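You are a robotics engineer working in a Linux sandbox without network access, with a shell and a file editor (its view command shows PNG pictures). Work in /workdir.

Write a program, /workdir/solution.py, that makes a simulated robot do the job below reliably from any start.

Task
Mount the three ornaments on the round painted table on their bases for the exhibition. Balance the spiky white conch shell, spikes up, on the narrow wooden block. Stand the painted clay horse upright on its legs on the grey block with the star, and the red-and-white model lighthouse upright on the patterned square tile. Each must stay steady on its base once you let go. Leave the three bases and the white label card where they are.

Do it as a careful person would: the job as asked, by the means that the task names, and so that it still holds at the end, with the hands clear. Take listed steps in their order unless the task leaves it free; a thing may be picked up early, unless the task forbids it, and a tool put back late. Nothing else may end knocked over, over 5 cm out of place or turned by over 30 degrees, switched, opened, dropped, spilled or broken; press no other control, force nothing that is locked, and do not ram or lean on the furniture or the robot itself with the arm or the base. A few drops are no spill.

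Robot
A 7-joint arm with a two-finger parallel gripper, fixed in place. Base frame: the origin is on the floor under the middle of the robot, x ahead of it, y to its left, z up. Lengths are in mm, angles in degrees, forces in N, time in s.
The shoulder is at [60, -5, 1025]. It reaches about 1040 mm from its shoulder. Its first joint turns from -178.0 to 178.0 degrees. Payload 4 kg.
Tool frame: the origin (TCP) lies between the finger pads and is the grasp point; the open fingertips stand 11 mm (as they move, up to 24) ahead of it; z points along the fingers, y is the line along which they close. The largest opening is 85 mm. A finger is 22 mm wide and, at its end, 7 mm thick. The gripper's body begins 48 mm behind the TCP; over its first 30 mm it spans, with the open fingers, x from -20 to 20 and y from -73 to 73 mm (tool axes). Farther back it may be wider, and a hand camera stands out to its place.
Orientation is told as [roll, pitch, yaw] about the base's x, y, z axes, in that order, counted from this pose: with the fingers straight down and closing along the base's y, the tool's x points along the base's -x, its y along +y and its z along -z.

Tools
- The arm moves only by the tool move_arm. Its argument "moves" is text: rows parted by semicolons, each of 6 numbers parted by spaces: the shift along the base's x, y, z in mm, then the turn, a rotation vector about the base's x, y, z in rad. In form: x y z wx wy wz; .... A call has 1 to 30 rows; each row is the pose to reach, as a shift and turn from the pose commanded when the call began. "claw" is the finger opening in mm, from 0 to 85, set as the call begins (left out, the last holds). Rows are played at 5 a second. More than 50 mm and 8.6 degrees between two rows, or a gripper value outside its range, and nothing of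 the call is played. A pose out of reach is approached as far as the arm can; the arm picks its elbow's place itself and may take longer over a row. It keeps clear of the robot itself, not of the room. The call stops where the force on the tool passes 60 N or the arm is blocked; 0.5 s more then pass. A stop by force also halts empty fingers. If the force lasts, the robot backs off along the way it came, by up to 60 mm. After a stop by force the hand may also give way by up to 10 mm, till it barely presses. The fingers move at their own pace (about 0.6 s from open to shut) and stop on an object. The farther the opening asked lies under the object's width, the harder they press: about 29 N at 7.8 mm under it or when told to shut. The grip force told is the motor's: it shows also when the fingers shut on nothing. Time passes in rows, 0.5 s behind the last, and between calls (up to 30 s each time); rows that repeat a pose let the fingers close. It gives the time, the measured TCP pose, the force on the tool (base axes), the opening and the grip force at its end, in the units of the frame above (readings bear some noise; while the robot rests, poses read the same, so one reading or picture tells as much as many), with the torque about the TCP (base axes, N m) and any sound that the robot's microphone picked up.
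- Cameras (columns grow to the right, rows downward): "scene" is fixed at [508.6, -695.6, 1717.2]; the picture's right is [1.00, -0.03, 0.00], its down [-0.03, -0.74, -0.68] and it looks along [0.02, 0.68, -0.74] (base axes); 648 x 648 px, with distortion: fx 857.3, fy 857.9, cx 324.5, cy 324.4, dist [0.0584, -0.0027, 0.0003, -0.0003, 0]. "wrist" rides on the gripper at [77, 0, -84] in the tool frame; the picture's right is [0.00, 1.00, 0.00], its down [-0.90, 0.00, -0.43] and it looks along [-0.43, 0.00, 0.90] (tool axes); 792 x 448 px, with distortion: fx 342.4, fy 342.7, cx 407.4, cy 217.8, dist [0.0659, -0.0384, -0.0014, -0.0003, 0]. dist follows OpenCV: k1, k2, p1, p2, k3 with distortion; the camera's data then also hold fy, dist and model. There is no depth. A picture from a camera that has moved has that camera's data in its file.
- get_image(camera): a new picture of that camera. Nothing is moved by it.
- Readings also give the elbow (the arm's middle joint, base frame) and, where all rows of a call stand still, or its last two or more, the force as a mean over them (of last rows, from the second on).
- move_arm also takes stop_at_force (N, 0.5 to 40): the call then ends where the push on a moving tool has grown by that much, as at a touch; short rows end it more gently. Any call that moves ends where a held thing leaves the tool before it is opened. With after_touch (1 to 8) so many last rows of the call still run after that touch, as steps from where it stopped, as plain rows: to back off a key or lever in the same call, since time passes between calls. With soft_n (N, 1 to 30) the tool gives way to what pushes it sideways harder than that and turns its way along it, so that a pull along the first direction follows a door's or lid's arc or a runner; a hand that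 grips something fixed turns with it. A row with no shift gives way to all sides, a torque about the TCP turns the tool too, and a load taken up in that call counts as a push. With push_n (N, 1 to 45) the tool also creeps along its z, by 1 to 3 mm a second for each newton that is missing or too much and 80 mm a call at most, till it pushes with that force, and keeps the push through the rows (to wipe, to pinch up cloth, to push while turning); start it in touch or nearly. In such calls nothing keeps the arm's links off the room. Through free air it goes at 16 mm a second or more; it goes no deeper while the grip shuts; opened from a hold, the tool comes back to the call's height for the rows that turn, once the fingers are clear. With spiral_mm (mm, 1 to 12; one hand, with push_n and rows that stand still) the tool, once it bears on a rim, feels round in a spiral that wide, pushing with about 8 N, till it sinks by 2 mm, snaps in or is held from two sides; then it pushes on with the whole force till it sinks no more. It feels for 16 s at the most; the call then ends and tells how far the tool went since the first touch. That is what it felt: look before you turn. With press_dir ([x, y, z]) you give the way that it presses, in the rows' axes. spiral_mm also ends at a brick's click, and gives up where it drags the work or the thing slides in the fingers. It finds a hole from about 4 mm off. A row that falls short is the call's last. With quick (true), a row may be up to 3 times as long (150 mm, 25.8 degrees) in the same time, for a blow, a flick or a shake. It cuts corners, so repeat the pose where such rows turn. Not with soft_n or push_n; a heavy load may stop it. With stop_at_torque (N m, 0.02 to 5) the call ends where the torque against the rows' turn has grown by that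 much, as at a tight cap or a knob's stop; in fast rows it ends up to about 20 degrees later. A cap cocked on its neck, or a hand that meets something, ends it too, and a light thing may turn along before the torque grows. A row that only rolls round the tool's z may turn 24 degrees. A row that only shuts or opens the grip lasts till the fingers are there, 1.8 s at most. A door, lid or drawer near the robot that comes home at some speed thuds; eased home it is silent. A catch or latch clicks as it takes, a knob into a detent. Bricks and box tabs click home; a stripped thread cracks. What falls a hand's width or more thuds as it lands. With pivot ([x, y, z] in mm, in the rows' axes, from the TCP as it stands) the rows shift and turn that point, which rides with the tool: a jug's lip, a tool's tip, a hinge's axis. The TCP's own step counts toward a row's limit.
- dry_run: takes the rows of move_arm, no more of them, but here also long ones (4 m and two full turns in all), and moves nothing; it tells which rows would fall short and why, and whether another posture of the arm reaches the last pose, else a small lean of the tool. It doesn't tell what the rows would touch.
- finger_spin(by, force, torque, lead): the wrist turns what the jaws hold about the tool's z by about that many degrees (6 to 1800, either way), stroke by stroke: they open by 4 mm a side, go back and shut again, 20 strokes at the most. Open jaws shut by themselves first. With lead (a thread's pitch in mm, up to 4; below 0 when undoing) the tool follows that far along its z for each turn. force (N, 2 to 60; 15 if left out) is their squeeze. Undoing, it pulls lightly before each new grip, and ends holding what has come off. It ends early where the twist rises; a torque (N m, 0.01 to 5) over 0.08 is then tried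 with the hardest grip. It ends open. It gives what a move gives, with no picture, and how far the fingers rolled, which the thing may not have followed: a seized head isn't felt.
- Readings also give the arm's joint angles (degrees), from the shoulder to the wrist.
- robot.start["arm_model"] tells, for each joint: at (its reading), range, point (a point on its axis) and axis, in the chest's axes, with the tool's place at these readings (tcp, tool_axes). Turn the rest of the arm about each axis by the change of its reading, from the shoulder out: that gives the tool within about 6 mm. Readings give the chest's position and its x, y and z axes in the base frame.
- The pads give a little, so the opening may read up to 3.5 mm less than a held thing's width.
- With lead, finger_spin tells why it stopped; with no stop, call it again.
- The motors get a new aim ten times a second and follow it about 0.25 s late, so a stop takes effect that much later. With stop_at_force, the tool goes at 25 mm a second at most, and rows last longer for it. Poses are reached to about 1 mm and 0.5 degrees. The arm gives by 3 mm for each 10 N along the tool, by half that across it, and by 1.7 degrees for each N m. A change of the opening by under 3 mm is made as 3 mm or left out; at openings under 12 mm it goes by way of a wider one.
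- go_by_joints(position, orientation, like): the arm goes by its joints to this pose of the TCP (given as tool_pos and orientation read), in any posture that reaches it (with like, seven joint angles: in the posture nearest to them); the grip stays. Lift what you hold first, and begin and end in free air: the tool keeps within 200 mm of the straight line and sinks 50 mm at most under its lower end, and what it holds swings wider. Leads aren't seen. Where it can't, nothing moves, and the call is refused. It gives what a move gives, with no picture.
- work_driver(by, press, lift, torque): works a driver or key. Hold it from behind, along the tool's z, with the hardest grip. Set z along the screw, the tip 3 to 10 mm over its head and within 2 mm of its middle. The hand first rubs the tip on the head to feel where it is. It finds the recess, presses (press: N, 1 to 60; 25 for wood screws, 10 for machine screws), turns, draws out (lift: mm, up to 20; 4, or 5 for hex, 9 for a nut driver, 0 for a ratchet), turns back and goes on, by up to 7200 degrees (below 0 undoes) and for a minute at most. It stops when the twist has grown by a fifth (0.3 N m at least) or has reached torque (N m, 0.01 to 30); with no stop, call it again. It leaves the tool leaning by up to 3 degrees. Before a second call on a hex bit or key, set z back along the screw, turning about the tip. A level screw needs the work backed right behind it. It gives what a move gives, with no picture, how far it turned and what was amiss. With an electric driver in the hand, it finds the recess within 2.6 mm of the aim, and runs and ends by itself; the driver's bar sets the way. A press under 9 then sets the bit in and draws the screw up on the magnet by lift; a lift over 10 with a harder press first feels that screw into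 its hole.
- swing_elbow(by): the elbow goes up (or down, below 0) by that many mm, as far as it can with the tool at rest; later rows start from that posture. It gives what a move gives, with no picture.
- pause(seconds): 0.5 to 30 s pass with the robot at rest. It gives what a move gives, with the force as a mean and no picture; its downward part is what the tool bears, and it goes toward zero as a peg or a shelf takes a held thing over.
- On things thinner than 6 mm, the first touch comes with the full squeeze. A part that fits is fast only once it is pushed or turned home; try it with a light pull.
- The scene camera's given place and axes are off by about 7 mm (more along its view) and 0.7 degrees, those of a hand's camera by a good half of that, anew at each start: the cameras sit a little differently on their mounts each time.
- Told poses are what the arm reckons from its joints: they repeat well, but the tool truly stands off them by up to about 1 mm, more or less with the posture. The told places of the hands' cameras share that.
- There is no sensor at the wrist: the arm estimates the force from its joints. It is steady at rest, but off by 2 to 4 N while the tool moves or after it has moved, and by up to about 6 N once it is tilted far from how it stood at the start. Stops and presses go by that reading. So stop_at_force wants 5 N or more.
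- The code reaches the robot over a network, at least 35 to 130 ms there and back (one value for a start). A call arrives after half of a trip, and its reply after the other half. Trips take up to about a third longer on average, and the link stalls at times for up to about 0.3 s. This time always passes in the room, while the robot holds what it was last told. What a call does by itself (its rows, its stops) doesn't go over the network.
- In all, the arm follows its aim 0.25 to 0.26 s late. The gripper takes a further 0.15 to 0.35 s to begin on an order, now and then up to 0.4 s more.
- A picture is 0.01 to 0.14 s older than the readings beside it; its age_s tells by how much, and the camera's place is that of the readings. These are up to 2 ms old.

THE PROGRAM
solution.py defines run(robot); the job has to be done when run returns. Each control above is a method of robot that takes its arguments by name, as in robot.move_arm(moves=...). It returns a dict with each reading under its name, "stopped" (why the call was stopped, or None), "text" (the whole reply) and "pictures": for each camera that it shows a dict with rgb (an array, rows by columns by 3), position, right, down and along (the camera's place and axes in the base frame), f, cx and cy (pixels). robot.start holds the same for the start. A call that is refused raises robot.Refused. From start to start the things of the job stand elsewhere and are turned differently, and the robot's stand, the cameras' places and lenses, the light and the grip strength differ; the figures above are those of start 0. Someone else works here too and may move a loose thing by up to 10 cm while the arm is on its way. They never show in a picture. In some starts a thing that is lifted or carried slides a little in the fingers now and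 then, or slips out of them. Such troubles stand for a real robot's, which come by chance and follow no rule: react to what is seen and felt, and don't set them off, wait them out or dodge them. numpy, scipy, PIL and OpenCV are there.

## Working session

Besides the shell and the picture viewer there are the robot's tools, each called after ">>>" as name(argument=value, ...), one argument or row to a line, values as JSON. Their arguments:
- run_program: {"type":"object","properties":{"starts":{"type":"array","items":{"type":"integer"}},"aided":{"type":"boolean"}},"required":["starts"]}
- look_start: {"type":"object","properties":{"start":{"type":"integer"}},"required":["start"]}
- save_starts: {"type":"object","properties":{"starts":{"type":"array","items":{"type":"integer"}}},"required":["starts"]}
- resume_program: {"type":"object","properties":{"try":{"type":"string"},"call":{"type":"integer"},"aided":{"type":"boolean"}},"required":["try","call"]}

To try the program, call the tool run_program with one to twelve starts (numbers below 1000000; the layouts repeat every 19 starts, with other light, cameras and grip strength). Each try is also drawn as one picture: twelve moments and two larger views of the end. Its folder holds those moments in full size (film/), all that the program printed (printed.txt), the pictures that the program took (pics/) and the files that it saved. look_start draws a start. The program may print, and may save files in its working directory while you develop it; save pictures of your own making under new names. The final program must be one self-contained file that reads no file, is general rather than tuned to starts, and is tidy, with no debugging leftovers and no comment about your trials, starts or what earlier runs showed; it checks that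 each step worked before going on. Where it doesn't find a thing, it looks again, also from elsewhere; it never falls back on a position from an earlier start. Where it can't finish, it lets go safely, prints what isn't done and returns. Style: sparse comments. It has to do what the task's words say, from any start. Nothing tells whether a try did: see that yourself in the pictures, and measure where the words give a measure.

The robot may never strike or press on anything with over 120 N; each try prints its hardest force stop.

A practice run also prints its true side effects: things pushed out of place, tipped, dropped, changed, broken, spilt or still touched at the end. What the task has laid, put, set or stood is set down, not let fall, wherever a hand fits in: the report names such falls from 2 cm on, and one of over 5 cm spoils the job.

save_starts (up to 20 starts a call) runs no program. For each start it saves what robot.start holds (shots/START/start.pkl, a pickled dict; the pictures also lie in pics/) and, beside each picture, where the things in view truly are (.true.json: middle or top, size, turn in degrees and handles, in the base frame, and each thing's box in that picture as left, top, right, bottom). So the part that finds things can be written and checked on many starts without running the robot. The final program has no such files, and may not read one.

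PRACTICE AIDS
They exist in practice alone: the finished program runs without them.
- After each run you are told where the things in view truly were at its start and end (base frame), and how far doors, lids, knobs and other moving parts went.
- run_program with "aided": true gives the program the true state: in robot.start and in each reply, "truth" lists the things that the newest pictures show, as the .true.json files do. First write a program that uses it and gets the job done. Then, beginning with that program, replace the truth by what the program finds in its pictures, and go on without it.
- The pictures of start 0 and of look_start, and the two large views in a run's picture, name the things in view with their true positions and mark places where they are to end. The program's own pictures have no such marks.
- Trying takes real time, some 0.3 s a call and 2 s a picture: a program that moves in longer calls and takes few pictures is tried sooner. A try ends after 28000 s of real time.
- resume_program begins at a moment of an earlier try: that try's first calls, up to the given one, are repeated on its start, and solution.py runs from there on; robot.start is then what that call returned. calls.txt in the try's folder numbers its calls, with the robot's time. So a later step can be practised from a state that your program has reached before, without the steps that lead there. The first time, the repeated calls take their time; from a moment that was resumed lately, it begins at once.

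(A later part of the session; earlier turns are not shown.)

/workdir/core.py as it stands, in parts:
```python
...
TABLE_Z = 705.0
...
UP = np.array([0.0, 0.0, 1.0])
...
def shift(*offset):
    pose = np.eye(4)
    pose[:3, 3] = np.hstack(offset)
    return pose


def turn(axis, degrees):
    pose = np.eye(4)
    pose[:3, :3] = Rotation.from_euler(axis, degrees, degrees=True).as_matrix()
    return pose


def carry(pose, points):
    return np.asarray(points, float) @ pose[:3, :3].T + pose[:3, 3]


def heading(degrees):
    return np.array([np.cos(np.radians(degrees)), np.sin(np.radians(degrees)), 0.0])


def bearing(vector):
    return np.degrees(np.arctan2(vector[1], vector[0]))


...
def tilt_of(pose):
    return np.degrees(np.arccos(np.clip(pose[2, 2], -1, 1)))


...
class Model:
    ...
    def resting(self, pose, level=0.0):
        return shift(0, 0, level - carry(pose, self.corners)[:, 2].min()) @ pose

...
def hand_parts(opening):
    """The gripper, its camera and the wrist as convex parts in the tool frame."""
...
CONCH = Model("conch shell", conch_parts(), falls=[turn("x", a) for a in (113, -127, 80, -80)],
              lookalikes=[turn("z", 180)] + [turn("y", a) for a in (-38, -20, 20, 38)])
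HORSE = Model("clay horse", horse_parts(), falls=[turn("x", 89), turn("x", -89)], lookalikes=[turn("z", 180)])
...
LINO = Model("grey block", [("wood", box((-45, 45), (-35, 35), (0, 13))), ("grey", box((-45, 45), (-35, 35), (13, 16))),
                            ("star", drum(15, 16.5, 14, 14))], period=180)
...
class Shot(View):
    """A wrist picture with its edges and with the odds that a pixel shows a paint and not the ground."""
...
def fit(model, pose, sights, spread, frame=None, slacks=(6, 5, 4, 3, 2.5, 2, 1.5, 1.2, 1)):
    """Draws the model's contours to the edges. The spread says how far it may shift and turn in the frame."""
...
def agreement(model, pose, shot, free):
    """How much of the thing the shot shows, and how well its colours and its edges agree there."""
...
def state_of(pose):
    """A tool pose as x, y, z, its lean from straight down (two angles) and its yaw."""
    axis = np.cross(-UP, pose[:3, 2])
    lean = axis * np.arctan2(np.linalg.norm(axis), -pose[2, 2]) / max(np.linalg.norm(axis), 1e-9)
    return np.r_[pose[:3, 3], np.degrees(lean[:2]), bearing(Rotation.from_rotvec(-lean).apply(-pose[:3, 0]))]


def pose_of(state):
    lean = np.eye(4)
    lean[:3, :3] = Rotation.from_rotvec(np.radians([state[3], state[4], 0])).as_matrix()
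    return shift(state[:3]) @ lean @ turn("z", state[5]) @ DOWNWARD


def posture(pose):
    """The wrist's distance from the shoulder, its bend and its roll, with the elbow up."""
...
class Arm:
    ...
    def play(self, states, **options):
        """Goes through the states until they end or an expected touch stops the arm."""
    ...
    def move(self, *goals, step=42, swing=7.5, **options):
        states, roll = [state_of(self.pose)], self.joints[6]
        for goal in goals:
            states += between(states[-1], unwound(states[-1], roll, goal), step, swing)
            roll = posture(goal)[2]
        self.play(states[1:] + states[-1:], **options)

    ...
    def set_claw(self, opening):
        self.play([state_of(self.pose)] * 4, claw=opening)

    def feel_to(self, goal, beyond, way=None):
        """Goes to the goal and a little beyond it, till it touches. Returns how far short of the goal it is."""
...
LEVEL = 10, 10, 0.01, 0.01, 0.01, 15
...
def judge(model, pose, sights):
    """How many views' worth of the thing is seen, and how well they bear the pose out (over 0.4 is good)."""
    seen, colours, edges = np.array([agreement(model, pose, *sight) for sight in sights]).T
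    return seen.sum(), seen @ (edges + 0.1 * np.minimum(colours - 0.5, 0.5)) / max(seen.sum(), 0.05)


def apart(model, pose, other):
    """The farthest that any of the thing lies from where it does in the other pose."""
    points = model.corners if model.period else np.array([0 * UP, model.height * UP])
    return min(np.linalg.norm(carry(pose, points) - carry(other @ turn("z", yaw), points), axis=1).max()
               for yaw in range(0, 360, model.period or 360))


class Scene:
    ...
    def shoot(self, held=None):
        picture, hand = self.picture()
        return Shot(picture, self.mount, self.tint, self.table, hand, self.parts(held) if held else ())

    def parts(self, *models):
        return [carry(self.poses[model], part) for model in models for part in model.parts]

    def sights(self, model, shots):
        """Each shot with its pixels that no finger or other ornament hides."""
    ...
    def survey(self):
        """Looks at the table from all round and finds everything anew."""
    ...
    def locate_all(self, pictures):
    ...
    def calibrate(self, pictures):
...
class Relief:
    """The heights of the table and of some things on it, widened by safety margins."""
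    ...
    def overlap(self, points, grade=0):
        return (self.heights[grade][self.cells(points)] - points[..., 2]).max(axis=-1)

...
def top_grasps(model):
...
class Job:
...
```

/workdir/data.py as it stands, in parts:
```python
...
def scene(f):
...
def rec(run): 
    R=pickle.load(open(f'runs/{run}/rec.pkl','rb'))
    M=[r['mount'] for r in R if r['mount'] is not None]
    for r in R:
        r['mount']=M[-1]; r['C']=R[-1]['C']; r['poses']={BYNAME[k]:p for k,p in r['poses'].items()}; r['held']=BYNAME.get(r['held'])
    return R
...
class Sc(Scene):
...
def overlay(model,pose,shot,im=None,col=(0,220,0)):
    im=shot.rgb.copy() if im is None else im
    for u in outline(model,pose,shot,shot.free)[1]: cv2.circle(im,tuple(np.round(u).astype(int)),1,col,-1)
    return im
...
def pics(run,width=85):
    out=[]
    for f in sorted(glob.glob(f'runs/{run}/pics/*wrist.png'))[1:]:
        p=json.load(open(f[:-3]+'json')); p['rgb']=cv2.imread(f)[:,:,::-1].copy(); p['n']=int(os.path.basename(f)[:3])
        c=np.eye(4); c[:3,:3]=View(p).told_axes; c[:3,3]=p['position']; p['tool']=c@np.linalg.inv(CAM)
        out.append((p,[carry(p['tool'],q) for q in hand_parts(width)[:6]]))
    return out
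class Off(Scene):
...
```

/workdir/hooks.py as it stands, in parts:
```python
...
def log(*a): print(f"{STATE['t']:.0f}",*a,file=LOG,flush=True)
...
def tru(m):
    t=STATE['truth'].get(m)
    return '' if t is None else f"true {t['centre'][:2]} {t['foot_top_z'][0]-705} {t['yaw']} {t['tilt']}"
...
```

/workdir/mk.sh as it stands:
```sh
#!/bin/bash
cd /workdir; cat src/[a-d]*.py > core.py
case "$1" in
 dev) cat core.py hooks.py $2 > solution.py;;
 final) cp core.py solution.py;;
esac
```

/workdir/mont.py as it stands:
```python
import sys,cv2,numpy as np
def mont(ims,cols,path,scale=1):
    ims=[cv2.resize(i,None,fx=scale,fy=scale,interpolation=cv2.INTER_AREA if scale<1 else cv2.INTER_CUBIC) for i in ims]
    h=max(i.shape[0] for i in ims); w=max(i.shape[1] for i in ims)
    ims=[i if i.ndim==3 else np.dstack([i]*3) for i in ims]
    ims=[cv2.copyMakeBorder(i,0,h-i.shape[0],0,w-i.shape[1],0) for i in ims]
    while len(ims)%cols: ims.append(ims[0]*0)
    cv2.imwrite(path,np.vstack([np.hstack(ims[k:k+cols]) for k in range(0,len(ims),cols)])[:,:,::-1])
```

>>> run_program(
  starts=[323,313,321,322,317],
  aided=true,
)

```text
start 323: the program ran to its end; ended at 151 s after 72 calls; force stops 0; side effects: none; picture: runs/031_start323/film.png
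truly, at the start (base frame, mm): clay horse middle [610.0, 199.0, 760.0], turned -168.0 degrees; lino block middle [626.0, 46.0, 713.0], turned -157.0 degrees; small model lighthouse middle [511.0, 40.0, 772.0], turned 135.0 degrees; painted tile middle [752.0, 136.0, 709.0], turned -97.0 degrees; conch shell middle [585.0, -60.0, 757.0], turned 180.0 degrees; wooden plaque middle [789.0, -13.0, 717.0], turned 48.0 degrees; patchwork cushion middle [528.0, -387.0, 541.0]
truly, at the end (base frame, mm): clay horse middle [622.0, 57.0, 776.0], turned 113.0 degrees; lino block middle [626.0, 46.0, 713.0], turned -157.0 degrees; small model lighthouse middle [753.0, 136.0, 780.0], turned 136.0 degrees; painted tile middle [752.0, 136.0, 709.0], turned -97.0 degrees; conch shell middle [785.0, -11.0, 781.0], turned 138.0 degrees; wooden plaque middle [789.0, -13.0, 717.0], turned 48.0 degrees; exhibit label middle [840.0, 120.0, 724.0], turned -110.0 degrees
All three ornaments stand on their bases.

start 313: the program ran to its end; ended at 305 s after 152 calls; force stops 0; side effects: none; picture: runs/031_start313/film.png
truly, at the start (base frame, mm): clay horse middle [577.0, 250.0, 760.0], turned 180.0 degrees; lino block middle [624.0, 149.0, 713.0], turned -154.0 degrees; small model lighthouse middle [520.0, 130.0, 772.0], turned 180.0 degrees; painted tile middle [776.0, 289.0, 709.0], turned 115.0 degrees; conch shell middle [597.0, 23.0, 757.0], turned -179.0 degrees; wooden plaque middle [770.0, -10.0, 717.0], turned -90.0 degrees; decorated bottle middle [530.0, 620.0, 1087.0], turned -140.0 degrees
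truly, at the end (base frame, mm): clay horse middle [618.0, 160.0, 776.0], turned 116.0 degrees; lino block middle [624.0, 149.0, 713.0], turned -154.0 degrees; small model lighthouse middle [775.0, 289.0, 780.0], turned -170.0 degrees; painted tile middle [776.0, 289.0, 709.0], turned 115.0 degrees; conch shell middle [771.0, -9.0, 781.0], turned 179.0 degrees; wooden plaque middle [773.0, -10.0, 717.0], turned -91.0 degrees; exhibit label middle [840.0, 170.0, 724.0], turned -110.0 degrees; near radiator valve middle [975.0, 314.0, 1036.0], turned to 0.0 degrees (shut 0.0, open 180.0)
truly, parts that move: near radiator valve turns from 0 (shut) to 180 (open) degrees: 0 at the start, 0 to 0 on the way, 0 at the end
Looking again: the ornament slipped out of the fingers.
Looking again: the ornament slipped out of the fingers.
Looking again: the leaning ornament did not come level.
All three ornaments stand on their bases.

start 321: the program ran to its end; ended at 148 s after 69 calls; force stops 0; side effects: none; picture: runs/031_start321/film.png
truly, at the start (base frame, mm): clay horse middle [474.0, 124.0, 760.0], turned -13.0 degrees; lino block middle [678.0, 57.0, 713.0], turned 27.0 degrees; small model lighthouse middle [580.0, 48.0, 772.0], turned -86.0 degrees; painted tile middle [708.0, 184.0, 709.0], turned -109.0 degrees; conch shell middle [535.0, -110.0, 757.0], turned 180.0 degrees; wooden plaque middle [715.0, -81.0, 717.0], turned 75.0 degrees; exhibit label middle [790.0, 70.0, 724.0], turned -110.0 degrees
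truly, at the end (base frame, mm): clay horse middle [683.0, 49.0, 776.0], turned -63.0 degrees; lino block middle [678.0, 57.0, 713.0], turned 27.0 degrees; small model lighthouse middle [706.0, 184.0, 780.0], turned -75.0 degrees; painted tile middle [708.0, 184.0, 709.0], turned -109.0 degrees; conch shell middle [714.0, -82.0, 781.0], turned 165.0 degrees; wooden plaque middle [715.0, -81.0, 717.0], turned 75.0 degrees; exhibit label middle [790.0, 70.0, 724.0], turned -110.0 degrees
All three ornaments stand on their bases.

start 322: the program ran to its end; ended at 182 s after 88 calls; force stops 0; side effects: none; picture: runs/031_start322/film.png
truly, at the start (base frame, mm): clay horse middle [565.0, 240.0, 760.0], turned 45.0 degrees; lino block middle [696.0, 103.0, 713.0], turned -71.0 degrees; small model lighthouse middle [554.0, 139.0, 772.0], turned -25.0 degrees; painted tile middle [695.0, 268.0, 709.0], turned 6.0 degrees; conch shell middle [585.0, -10.0, 757.0], turned 180.0 degrees; wooden plaque middle [831.0, 40.0, 717.0], turned -32.0 degrees
truly, at the end (base frame, mm): clay horse middle [707.0, 107.0, 776.0], turned 19.0 degrees; lino block middle [696.0, 103.0, 713.0], turned -71.0 degrees; small model lighthouse middle [696.0, 267.0, 780.0], turned -15.0 degrees; painted tile middle [695.0, 268.0, 709.0], turned 6.0 degrees; conch shell middle [832.0, 42.0, 781.0], turned -117.0 degrees; wooden plaque middle [831.0, 40.0, 717.0], turned -32.0 degrees; exhibit label middle [840.0, 170.0, 724.0], turned -110.0 degrees; near radiator valve middle [975.0, 314.0, 1036.0], turned to 0.0 degrees (shut 0.0, open 180.0)
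truly, parts that move: near radiator valve turns from 0 (shut) to 180 (open) degrees: 0 at the start, 0 to 0 on the way, 0 at the end
Looking again: the conch shell is not where it was.
All three ornaments stand on their bases.

start 317: the program ran to its end; ended at 168 s after 85 calls; force stops 0; side effects: none; picture: runs/031_start317/film.png
truly, at the start (base frame, mm): clay horse middle [483.0, 101.0, 760.0], turned 19.0 degrees; lino block middle [696.0, -19.0, 713.0], turned -73.0 degrees; small model lighthouse middle [524.0, -77.0, 772.0], turned -5.0 degrees; painted tile middle [712.0, 134.0, 709.0], turned -108.0 degrees; conch shell middle [535.0, -160.0, 757.0], turned 180.0 degrees; wooden plaque middle [720.0, -160.0, 717.0], turned -90.0 degrees; decorated bottle middle [480.0, 470.0, 1087.0], turned -140.0 degrees
truly, at the end (base frame, mm): clay horse middle [708.0, -15.0, 776.0], turned 17.0 degrees; lino block middle [696.0, -19.0, 713.0], turned -73.0 degrees; small model lighthouse middle [713.0, 135.0, 780.0], turned 14.0 degrees; painted tile middle [712.0, 134.0, 709.0], turned -108.0 degrees; conch shell middle [720.0, -161.0, 781.0], turned -179.0 degrees; wooden plaque middle [720.0, -160.0, 717.0], turned -90.0 degrees; exhibit label middle [790.0, 20.0, 724.0], turned -110.0 degrees; decorated bottle middle [480.0, 470.0, 1087.0], turned -140.0 degrees
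All three ornaments stand on their bases.
```

```bash
cd /workdir && export OMP_NUM_THREADS=1 OPENBLAS_NUM_THREADS=1; grep -E "TROUBLE|'claw': 0|left the| H | S conch|short" runs/031_start313/log.txt | cut -c1-165 | head -40; for s in 313 321 322; do echo $s; ls runs/030_start$s/pics | grep wrist.png | cut -c1-3 | tr '\n' ' '; done
```

```text
13 S conch shell [ 599.7   21.8   -0.  -178.     0. ] [4.9, 0.59] true [597.0, 23.0] 0.0 -179.0 0
13 S conch shell [ 599.    22.6   -0.  -178.4    0. ] [4.93, 0.61] true [597.0, 23.0] 0.0 -179.0 0
50 short -1.6
52  .17 {'claw': 0} [597.3, 22.4, 760.5] [-0.1, 0.0, -178.5] F [1.3, -2.3, 3.5] w 76.0 20.6 J [ 16  51  25  87 -26  47  20] 
54  .18 {} [596.8, 22.5, 777.0] [0.1, -0.4, -178.6] F [2.4, -1.0, 2.3] w 65.5 0.7 J [ 17  50  25  87 -25  50  19] stopped in row 4: the held thing left the tool; the
54 TROUBLE the ornament slipped out of the fingers
56 TROUBLE the conch shell slipped out of the fingers
73 S conch shell [601.1  24.   -0.  178.6   0. ] [4.95, 0.62] true [599.0, 24.0] 0.0 178.0 0
90 short -1.5
92  .38 {'claw': 0} [598.9, 24.1, 760.7] [0.0, 0.3, 178.5] F [2.4, -0.7, 7.7] w 76.0 21.2 J [ 10  50  12  87 -13  44   7] 
94 H conch shell d [-1.6 -0.5  0.4] [0.9 0.1 0.3] [0.93, 0.54] [597.5  25.1  13.7 178.2   0.7] true [597.0, 24.0] 14.0 178.0 1
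98  .41 {} [718.0, -10.0, 807.5] [-0.1, 0.6, -179.9] F [1.7, -1.0, -0.1] w 27.5 0.0 J [  4  60  12  53 -12  68   7] stopped in row 11: the held thing left the tool; 
98 TROUBLE the ornament slipped out of the fingers
100 TROUBLE the conch shell slipped out of the fingers
117 S conch shell [ 646.7   -8.    -1.8 -174.6   38. ] [3.99, 0.62] true [643.0, -10.0] -27.0 -175.0 38
139 short 0.6
141  .60 {'claw': 0} [646.2, -9.6, 774.4] [-1.2, 14.2, -174.4] F [2.3, -1.2, 4.6] w 73.1 20.2 J [-4 47 -2 92 -4 27 12] 
147 short 21.4
152 TROUBLE the leaning ornament did not come level
169 S conch shell [ 658.4  -18.3    3.6 -179.9   15.1] [4.64, 0.61] true [654.0, -18.0] -11.0 180.0 15
184 short -1.4
186  .83 {'claw': 0} [652.4, -18.5, 766.3] [-0.1, 15.0, 180.0] F [1.0, 0.7, 0.8] w 76.0 20.7 J [-7 48 -8 92 13 25 -8] 
193 short 0.4
208 short -1.5
210  .96 {'claw': 0} [607.6, -20.3, 760.7] [-0.1, 0.2, -179.7] F [2.7, -0.8, 2.0] w 76.0 21.0 J [-8 51 -9 84 10 45 -5] 
211 H conch shell d [-0.4 -0.7  1.7] [ 0.9 -0.   0.6] [0.95, 0.52] [608.6 -19.2  15.3 179.7   1. ] true [608.0, -20.0] 17.0 180.0 0
215 H conch shell d [-0.5 -0.1  1.4] [0.9 0.4 0.5] [0.95, 0.57] [768.4  -9.2  39.6 178.7   8.5] true [766.0, -9.0] 32.0 179.0 8
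218 short 2.3
235 short -0.1
237  .113 {'claw': 0} [596.5, 250.2, 766.6] [-0.2, -0.2, -179.8] F [2.1, -0.8, 0.4] w 38.0 21.0 J [ 21  55  -8  73   8  53 -30] 
238 H clay horse d [-0.9 -0.7 -0.5] [-0.5  0.5 -0.4] [0.78, 0.68] [ 585.7  250.6   17.1 -179.4    0.5] true [577.0, 250.0] 17.0 -180.0 0
244 H clay horse d [-0.1 -0.5 -1.6] [-0.1  0.4 -0.2] [0.77, 0.71] [623.2 152.   44.  116.1   0.4] true [619.0, 160.0] 43.0 116.0 0
247 short -1.0
266 short 0.3
268  .130 {'claw': 0} [520.8, 131.4, 803.7] [-0.1, 20.0, -125.5] F [2.7, -1.0, 2.9] w 40.3 20.8 J [-11  39 -25 114   4  17  44] 
269 H lighthouse d [-3.8 -0.8 15.4] [-1.6 -0.3 -0.6] [0.85, 0.69] [521.5 129.8   0.9 -95.5   1.7] true [521.0, 131.0] 0.0 -174.0 2
280 H lighthouse d [-0.8  0.6  3.9] [ 0.9 -0.3  0.7] [0.84, 0.71] [774.5 291.1  30.  -95.2   1.1] true [776.0, 291.0] 28.0 -170.0 1
283 short 2.4
304 S conch shell [772.8  -9.3  24.  178.9   0. ] [3.25, 0.67] true [771.0, -9.0] 24.0 179.0 0
313
000 002 005 007 010 012 015 017 023 026 033 036 038 043 047 054 057 059 064 070 078 081 083 085 088 090 321
000 002 004 007 010 012 015 017 023 026 033 036 038 043 047 058 060 063 065 067 071 073 079 083 090 092 095 099 103 110 112 114 117 119 121 322
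000 002 005 007 010 012 015 017 023 027 039 041 044 046 048 052 054 060 064 072 075 077 082 085 093 095 097 103 106 115 117 120 122 124 126 
```

```bash
cd /workdir && python3 - <<'E'
import cv2
from mont import mont
F=[(313,n) for n in (64,70,78)]+[(321,n) for n in (43,47,58)]+[(322,n) for n in (23,27,39)]
mont([cv2.imread(f'runs/030_start{s}/pics/{n:03d}_wrist.png')[:,:,::-1] for s,n in F],3,'v_a.png',.55)
E
for s in 313 321 322; do echo; grep -n get_image runs/030_start$s/calls.txt | awk '{printf "%s@%s ",$1,$2}' | sed 's/[0-9]*://g'; done
```

```text
2@2.0 4@5.1 6@8.1 8@10.3 10@12.9 12@46.7 14@48.8 19@57.4 21@61.9 27@71.6 29@74.4 31@76.6 35@84.7 38@90.6 44@100.5 46@105.2 48@107.2 52@116.2 56@129.2 63@142.8 65@146.9 67@149.9 69@152.9 71@155.0 73@157.6 
2@1.9 4@5.1 6@8.2 8@10.4 10@13.5 12@47.6 14@49.9 19@59.2 21@64.2 27@74.0 29@77.0 31@79.3 35@87.3 38@94.2 46@113.8 48@117.2 50@120.4 52@122.6 54@125.4 57@136.0 59@138.3 64@147.6 67@154.3 73@165.2 75@168.6 77@171.0 81@179.2 84@185.5 90@195.9 92@199.9 94@203.2 96@206.4 98@208.6 100@211.3 
2@2.2 4@5.3 6@8.5 8@10.8 10@13.6 12@47.3 14@49.7 19@58.8 22@65.5 31@84.9 33@88.0 35@91.1 37@93.3 39@96.0 41@105.9 43@108.2 48@117.2 51@123.8 58@135.4 60@138.6 62@140.9 66@149.0 69@155.3 75@165.3 77@167.5 79@169.8 84@179.1 86@184.3 94@204.9 96@206.8 98@209.9 100@213.1 102@215.2 104@218.0 
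```

View /workdir/v_a.png

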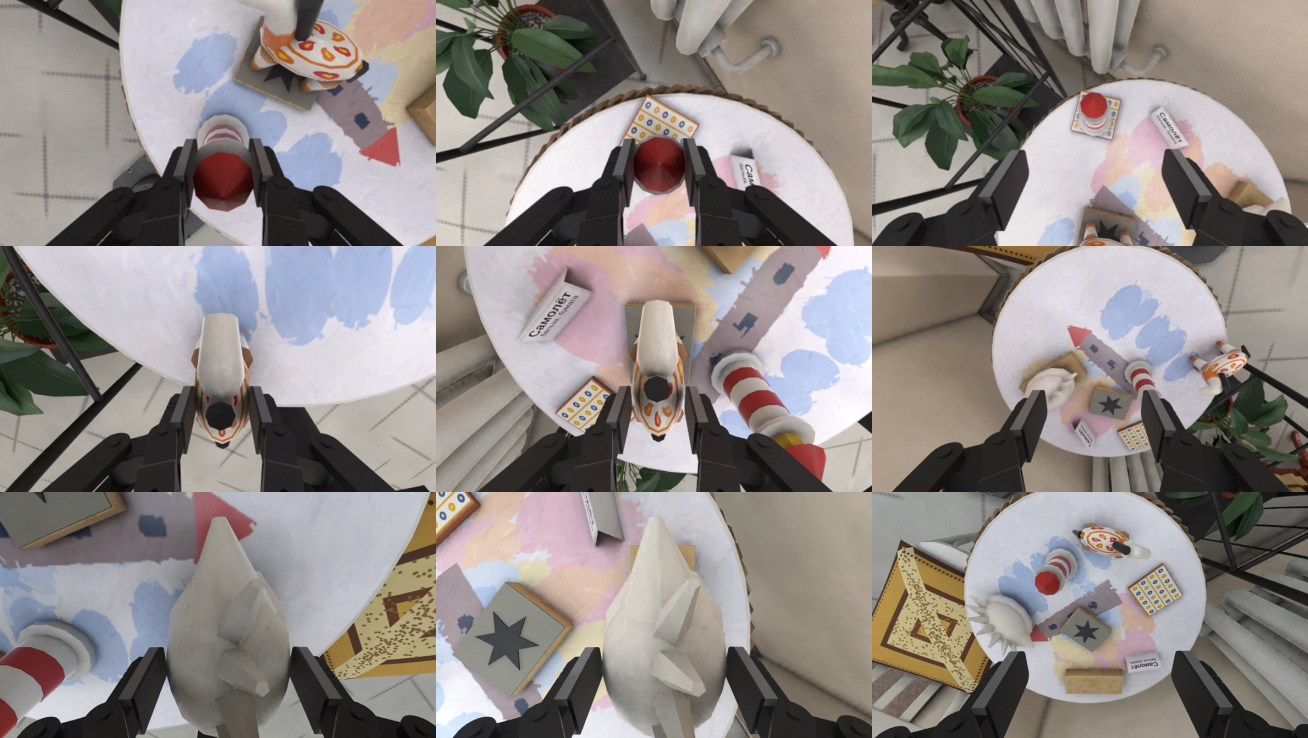

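```bash
cd /workdir && export OMP_NUM_THREADS=1 OPENBLAS_NUM_THREADS=1 && cat > t_fa.py <<'E'
from data import *
ims=[]
for run,n,held,w in (('030_start322',27,CONCH,76),('030_start321',47,HORSE,38)):
    P=pics(run); sc=Off(P); sc.calibrate(P[:5]); sc.locate_all(P[:5])
    p=[p for p,_ in P if p['n']==n][0]; tool=p['tool']
    g=min((g for g in top_grasps(held)),key=lambda g:g.cost+tilt_of(tool@np.linalg.inv(g.pose))+(0 if held is HORSE else 0))
    best=None
    for g in top_grasps(held):
        if tilt_of(tool@np.linalg.inv(g.pose))>4: continue
        sc.poses[held]=tool@np.linalg.inv(g.pose); s=Shot(p,sc.mount,sc.tint,sc.table,[carry(tool,q) for q in hand_parts(w)[:6]],sc.parts(held))
        j=judge(held,sc.poses[held],[(s,s.free)])[1]
        if best is None or j>best[0]: best=j,s,sc.poses[held]
    s=best[1]; sc.poses[held]=best[2]
    for tint in (sc.tint,None):
        s=Shot(p,sc.mount,tint,sc.table,[carry(tool,q) for q in hand_parts(w)[:6]],sc.parts(held))
        si=sc.sights(LINO,[s]); q=fit(LINO,sc.poses[LINO],si,LEVEL)
        print(run,round(best[0],2),np.round(agreement(LINO,sc.poses[LINO],*si[0]),2),np.round(agreement(LINO,q,*si[0]),2),apart(LINO,q,sc.poses[LINO]))
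    im=s.rgb.copy(); im[si[0][1]==0]//=2; ims.append(overlay(LINO,q,s,im))
mont(ims,2,'v_a.png',.8)
E
python3 t_fa.py
```

```text
030_start322 0.41 [0.94 0.69 0.49] [0.94 0.75 0.62] 1.3694492954544883
030_start322 0.41 [ 0.94 -1.13  0.35] [ 0.94 -1.12  0.37] 0.6179485393663642
030_start321 0.13 [0.14 0.18 0.51] [0.12 0.43 0.56] 1.0146054634594415
030_start321 0.13 [ 0.14 -1.34  0.37] [ 0.13 -1.22  0.37] 0.6651562583513609
```

```bash
cd /workdir && export OMP_NUM_THREADS=1 OPENBLAS_NUM_THREADS=1 && cp core.py core_v5.py; cat > t_tip.py <<'E'
from data import *
for run in ('025_start0','025_start2','027_start3','012_start8','012_start12','012_start17'):
    R=rec(run); r=R[-1]; T={t['name']:t for x in R[-5:] for t in x['truth']}
    if CONCH not in r['poses']: print(run,r['n'],'no',T['conch shell']); continue
    p=r['poses'][CONCH]; d=-heading(bearing(p[:3,2])); c=carry(p,[0,0,42]); sc=Sc(r); rel=Relief(sc,(CONCH,))
    up=shift((c+75*d)[:2],705)@turn('z',bearing(p[:3,0]))
    print(run,r['n'],c-r['C'],round(tilt_of(p)),p[2,:3],d,rel.overlap(carry(up,CONCH.skin),2),np.linalg.norm((up[:3,3]-r['C'])))
E
python3 t_tip.py
```

```text
025_start0 68 [   7.29 -171.16   34.45] 117 [-0.25 -0.85 -0.45] [ 0.34  0.94 -0.  ] 3.0031739739057457 105.77194470751219
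025_start2 74 [-106.48   -6.9    32.04] 127 [-0.13  0.79 -0.6 ] [ 0.91 -0.41 -0.  ] -0.1446136641350222 53.71480451393883
027_start3 63 [-63.87 -36.44  32.82] 127 [ 0.08  0.79 -0.61] [ 0.91 -0.43 -0.  ] 21.68581849884663 68.45374094622798
012_start8 63 [105.83  52.09  32.34] 127 [-0.13  0.79 -0.6 ] [ 0.21 -0.98 -0.  ] 6.280299865463576 123.2027682550298
012_start12 63 [93.49 39.44 32.44] 126 [-0.13  0.79 -0.59] [ 0.32 -0.95 -0.  ] 2.151724504925369 121.89896423859813
012_start17 64 [  33.56 -228.08   33.84] 121 [ 0.23 -0.83 -0.51] [ 0.59  0.81 -0.  ] -0.1446136641350222 184.43157782171932
```

```bash
cd /workdir && export OMP_NUM_THREADS=1 OPENBLAS_NUM_THREADS=1 && cat > x_roll.py <<'E'


def rolling(pose, back=32):
    way = -heading(bearing(pose[:3, 2]))
    axis = np.cross(UP, way)
    tip = carry(pose, (0, 0, 42)) - back * way
    step = Rotation.from_rotvec(np.radians(3) * axis).as_matrix()
    tips = []
    for _ in range(round((tilt_of(pose) - 15) / 3)):
        points = carry(pose, np.vstack([CONCH.corners, CONCH.skin]))
        under = (np.abs((points - tip) @ way) < 11) & (np.abs((points - tip) @ axis) < 9)
        tip = np.r_[tip[:2], points[under, 2].max()]
        tips.append(tip)
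        foot = points[points[:, 2].argmin()]
        roll = np.eye(4); roll[:3, :3] = step
        pose = CONCH.resting(shift(foot) @ roll @ shift(-foot) @ pose, TABLE_Z)
        tip = tip + way * (tip[2] - TABLE_Z) * np.radians(3)
    return way, tips, pose


def _run(robot):
    job = Job(robot); arm, scene = job.arm, job.scene
    scene.survey()
    pose = scene.poses[CONCH]
    way, tips, end = rolling(pose)
    log('tips', np.array([[(t - tips[0]) @ way, t[2] - 705] for t in tips[::3]]).T, end[:3, 3])
    yaw = min((bearing(way), bearing(way) + 180), key=lambda y: abs(posture(pose_of(np.r_[tips[0], 0, 0, y]))[2]))
    tools = [np.r_[tip + 24.5 * UP, 0, 0, yaw] for tip in tips]
    first = pose_of(tools[0])
    arm.move(shift(0, 0, 110) @ first); arm.move(shift(0, 0, 40) @ first, claw=0)
    scene.shoot()
    short = arm.feel_to(first, 8)
    now = state_of(arm.pose)
    rows = [now + t - tools[0] for t in tools[1:]]
    for k in range(0, len(rows), 12):
        arm.play(rows[k:k + 12], push_n=PUSH); scene.shoot(); log('conch', tru(CONCH))
    arm.move(shift(0, 0, 60) @ arm.pose, step=8)
    arm.set_claw(85); scene.shoot(); log('conch', tru(CONCH))
PUSH = 6
E
./mk.sh dev x_roll.py
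```

```text
(no output)
```

>>> resume_program(
  try="025_start2",
  call=74,
  aided=true,
)

```text
start 2: the program crashed; ended at 206 s after 15 calls; force stops 0; side effects: conch tipped; picture: runs/032_start2/film.png
truly, at the start (base frame, mm): clay horse middle [529.0, 183.0, 760.0], turned 74.0 degrees; lino block middle [754.0, 60.0, 713.0], turned -173.0 degrees; small model lighthouse middle [547.0, 64.0, 772.0], turned -24.0 degrees; painted tile middle [725.0, 197.0, 709.0], turned -77.0 degrees; conch shell middle [585.0, -60.0, 757.0], turned 180.0 degrees; wooden plaque middle [770.0, -60.0, 717.0], turned -90.0 degrees; exhibit label middle [840.0, 120.0, 724.0], turned -110.0 degrees
truly, at the end (base frame, mm): clay horse middle [529.0, 183.0, 760.0], turned 74.0 degrees; lino block middle [754.0, 60.0, 713.0], turned -173.0 degrees; small model lighthouse middle [635.0, 158.0, 772.0], turned -27.0 degrees; painted tile middle [725.0, 197.0, 709.0], turned -77.0 degrees; conch shell middle [612.0, 31.0, 731.0], turned -114.0 degrees; wooden plaque middle [770.0, -60.0, 717.0], turned -90.0 degrees; exhibit label middle [840.0, 120.0, 724.0], turned -110.0 degrees; painted round table middle [685.0, 60.0, 352.0], turned 180.0 degrees
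Traceback (most recent call last):
  File "solution.py", line 1348, in run
    try: _run(Spy(robot))
         ~~~~^^^^^^^^^^^^
  File "solution.py", line 1385, in _run
    arm.play(rows[k:k + 12], push_n=PUSH); scene.shoot(); log('conch', tru(CONCH))
    ~~~~~~~~^^^^^^^^^^^^^^^^^^^^^^^^^^^^^
  File "solution.py", line 633, in play
    raise Trouble("the arm fell short")
<run_path>.Trouble: the arm fell short
```

```bash
cd /workdir && ./mk.sh final && tail -12 runs/032_start2/log.txt | cut -c1-230; grep " S conch" runs/032_start2/log.txt
```

```text
166 S wooden block [770.2 -59.5  -0.    0.    0. ] [4.85, 0.9] true [770.0, -60.0] 0.0 -90.0 0
166 S tile [725.1 196.7   0.   12.9   0. ] [4.07, 0.67] true [725.0, 197.0] 0.0 -77.0 0
166 S label card [839.7 120.1  -0.   70.    0. ] [3.14, 0.61] true [840.0, 120.0] 0.0 -110.0 0
166 tips [[  0.   10.2  21.1  32.3  43.7  55.5  67.6  80.   92.6 105.1 117.4 129.4 140.9]
 [ 61.1  68.5  70.9  72.2  74.6  76.7  78.2  79.9  79.8  78.9  77.3  74.3  70.4]] [661.4  13.7 707.1]
198  .11 {} [549.9, 64.3, 900.9] [-0.1, 0.3, 155.3] F [0.7, 0.4, -1.0] w 84.8 0.0 J [  1  33 -10  90   6  58 -38] 
200  .12 {'claw': 0} [549.9, 64.5, 829.4] [0.1, -0.3, 155.8] F [0.0, -0.4, 0.1] w 0.0 32.6 J [  2  40  -9  93   7  48 -38] 
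203  .14 {'stop_at_force': 5.5} [551.1, 64.8, 792.5] [0.1, -0.1, 155.3] F [-0.2, -0.1, -0.7] w 0.0 32.9 J [  2  43  -9  95   9  43 -40] stopped in row 14: the force on the tool changed by as much as was ask
203 short 1.9
206  .15 {'push_n': 6} [590.9, 46.2, 790.7] [0.1, -0.2, 155.2] F [0.7, 1.4, 0.6] w 0.0 33.1 J [  0  47  -9  86   9  48 -36] 
206 TROUBLE the arm fell short
206 end 120
166 S conch shell [ 574.4   53.    -3.2 -108.9  126.2] [5.0, 0.62] true [572.0, 54.0] -45.0 -109.0 127
166 S conch shell [ 574.6   53.    -3.4 -109.   126.2] [5.0, 0.6] true [572.0, 54.0] -45.0 -109.0 127
```

```bash
cd /workdir && ./mk.sh final && wc -l solution.py && awk 'length>120' solution.py | wc -l && diff solution.py core_v5.py && echo same && grep -n '#' solution.py | head -80
```

```text
1286 solution.py
0
same
22:# ---------------------------------------------------------------- geometry
100:# ---------------------------------------------------------------- models
102:# Blobs of share, lightness, its spread, redness and yellowness, as log ratios to the table's white.
221:# ---------------------------------------------------------------- pictures
379:        # Overexposure hides the tint, but shade on the unpainted rim shows it roughly.
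537:# ---------------------------------------------------------------- arm
672:# ---------------------------------------------------------------- scene
848:        # The pads may square up a thing that they take askew.
872:# ---------------------------------------------------------------- planning
978:    # The conch rolls upright by itself, so it may be let go leaning where the block is far away.
1091:    # What has room to slide down in the fingers needs headroom for that.
1108:        # Ground that is higher under one flank than under the other would roll the thing over if it fell.
1120:# ---------------------------------------------------------------- the job
1138:        # The conch only stays in the fingers when they reach as deep as its spikes allow.
```

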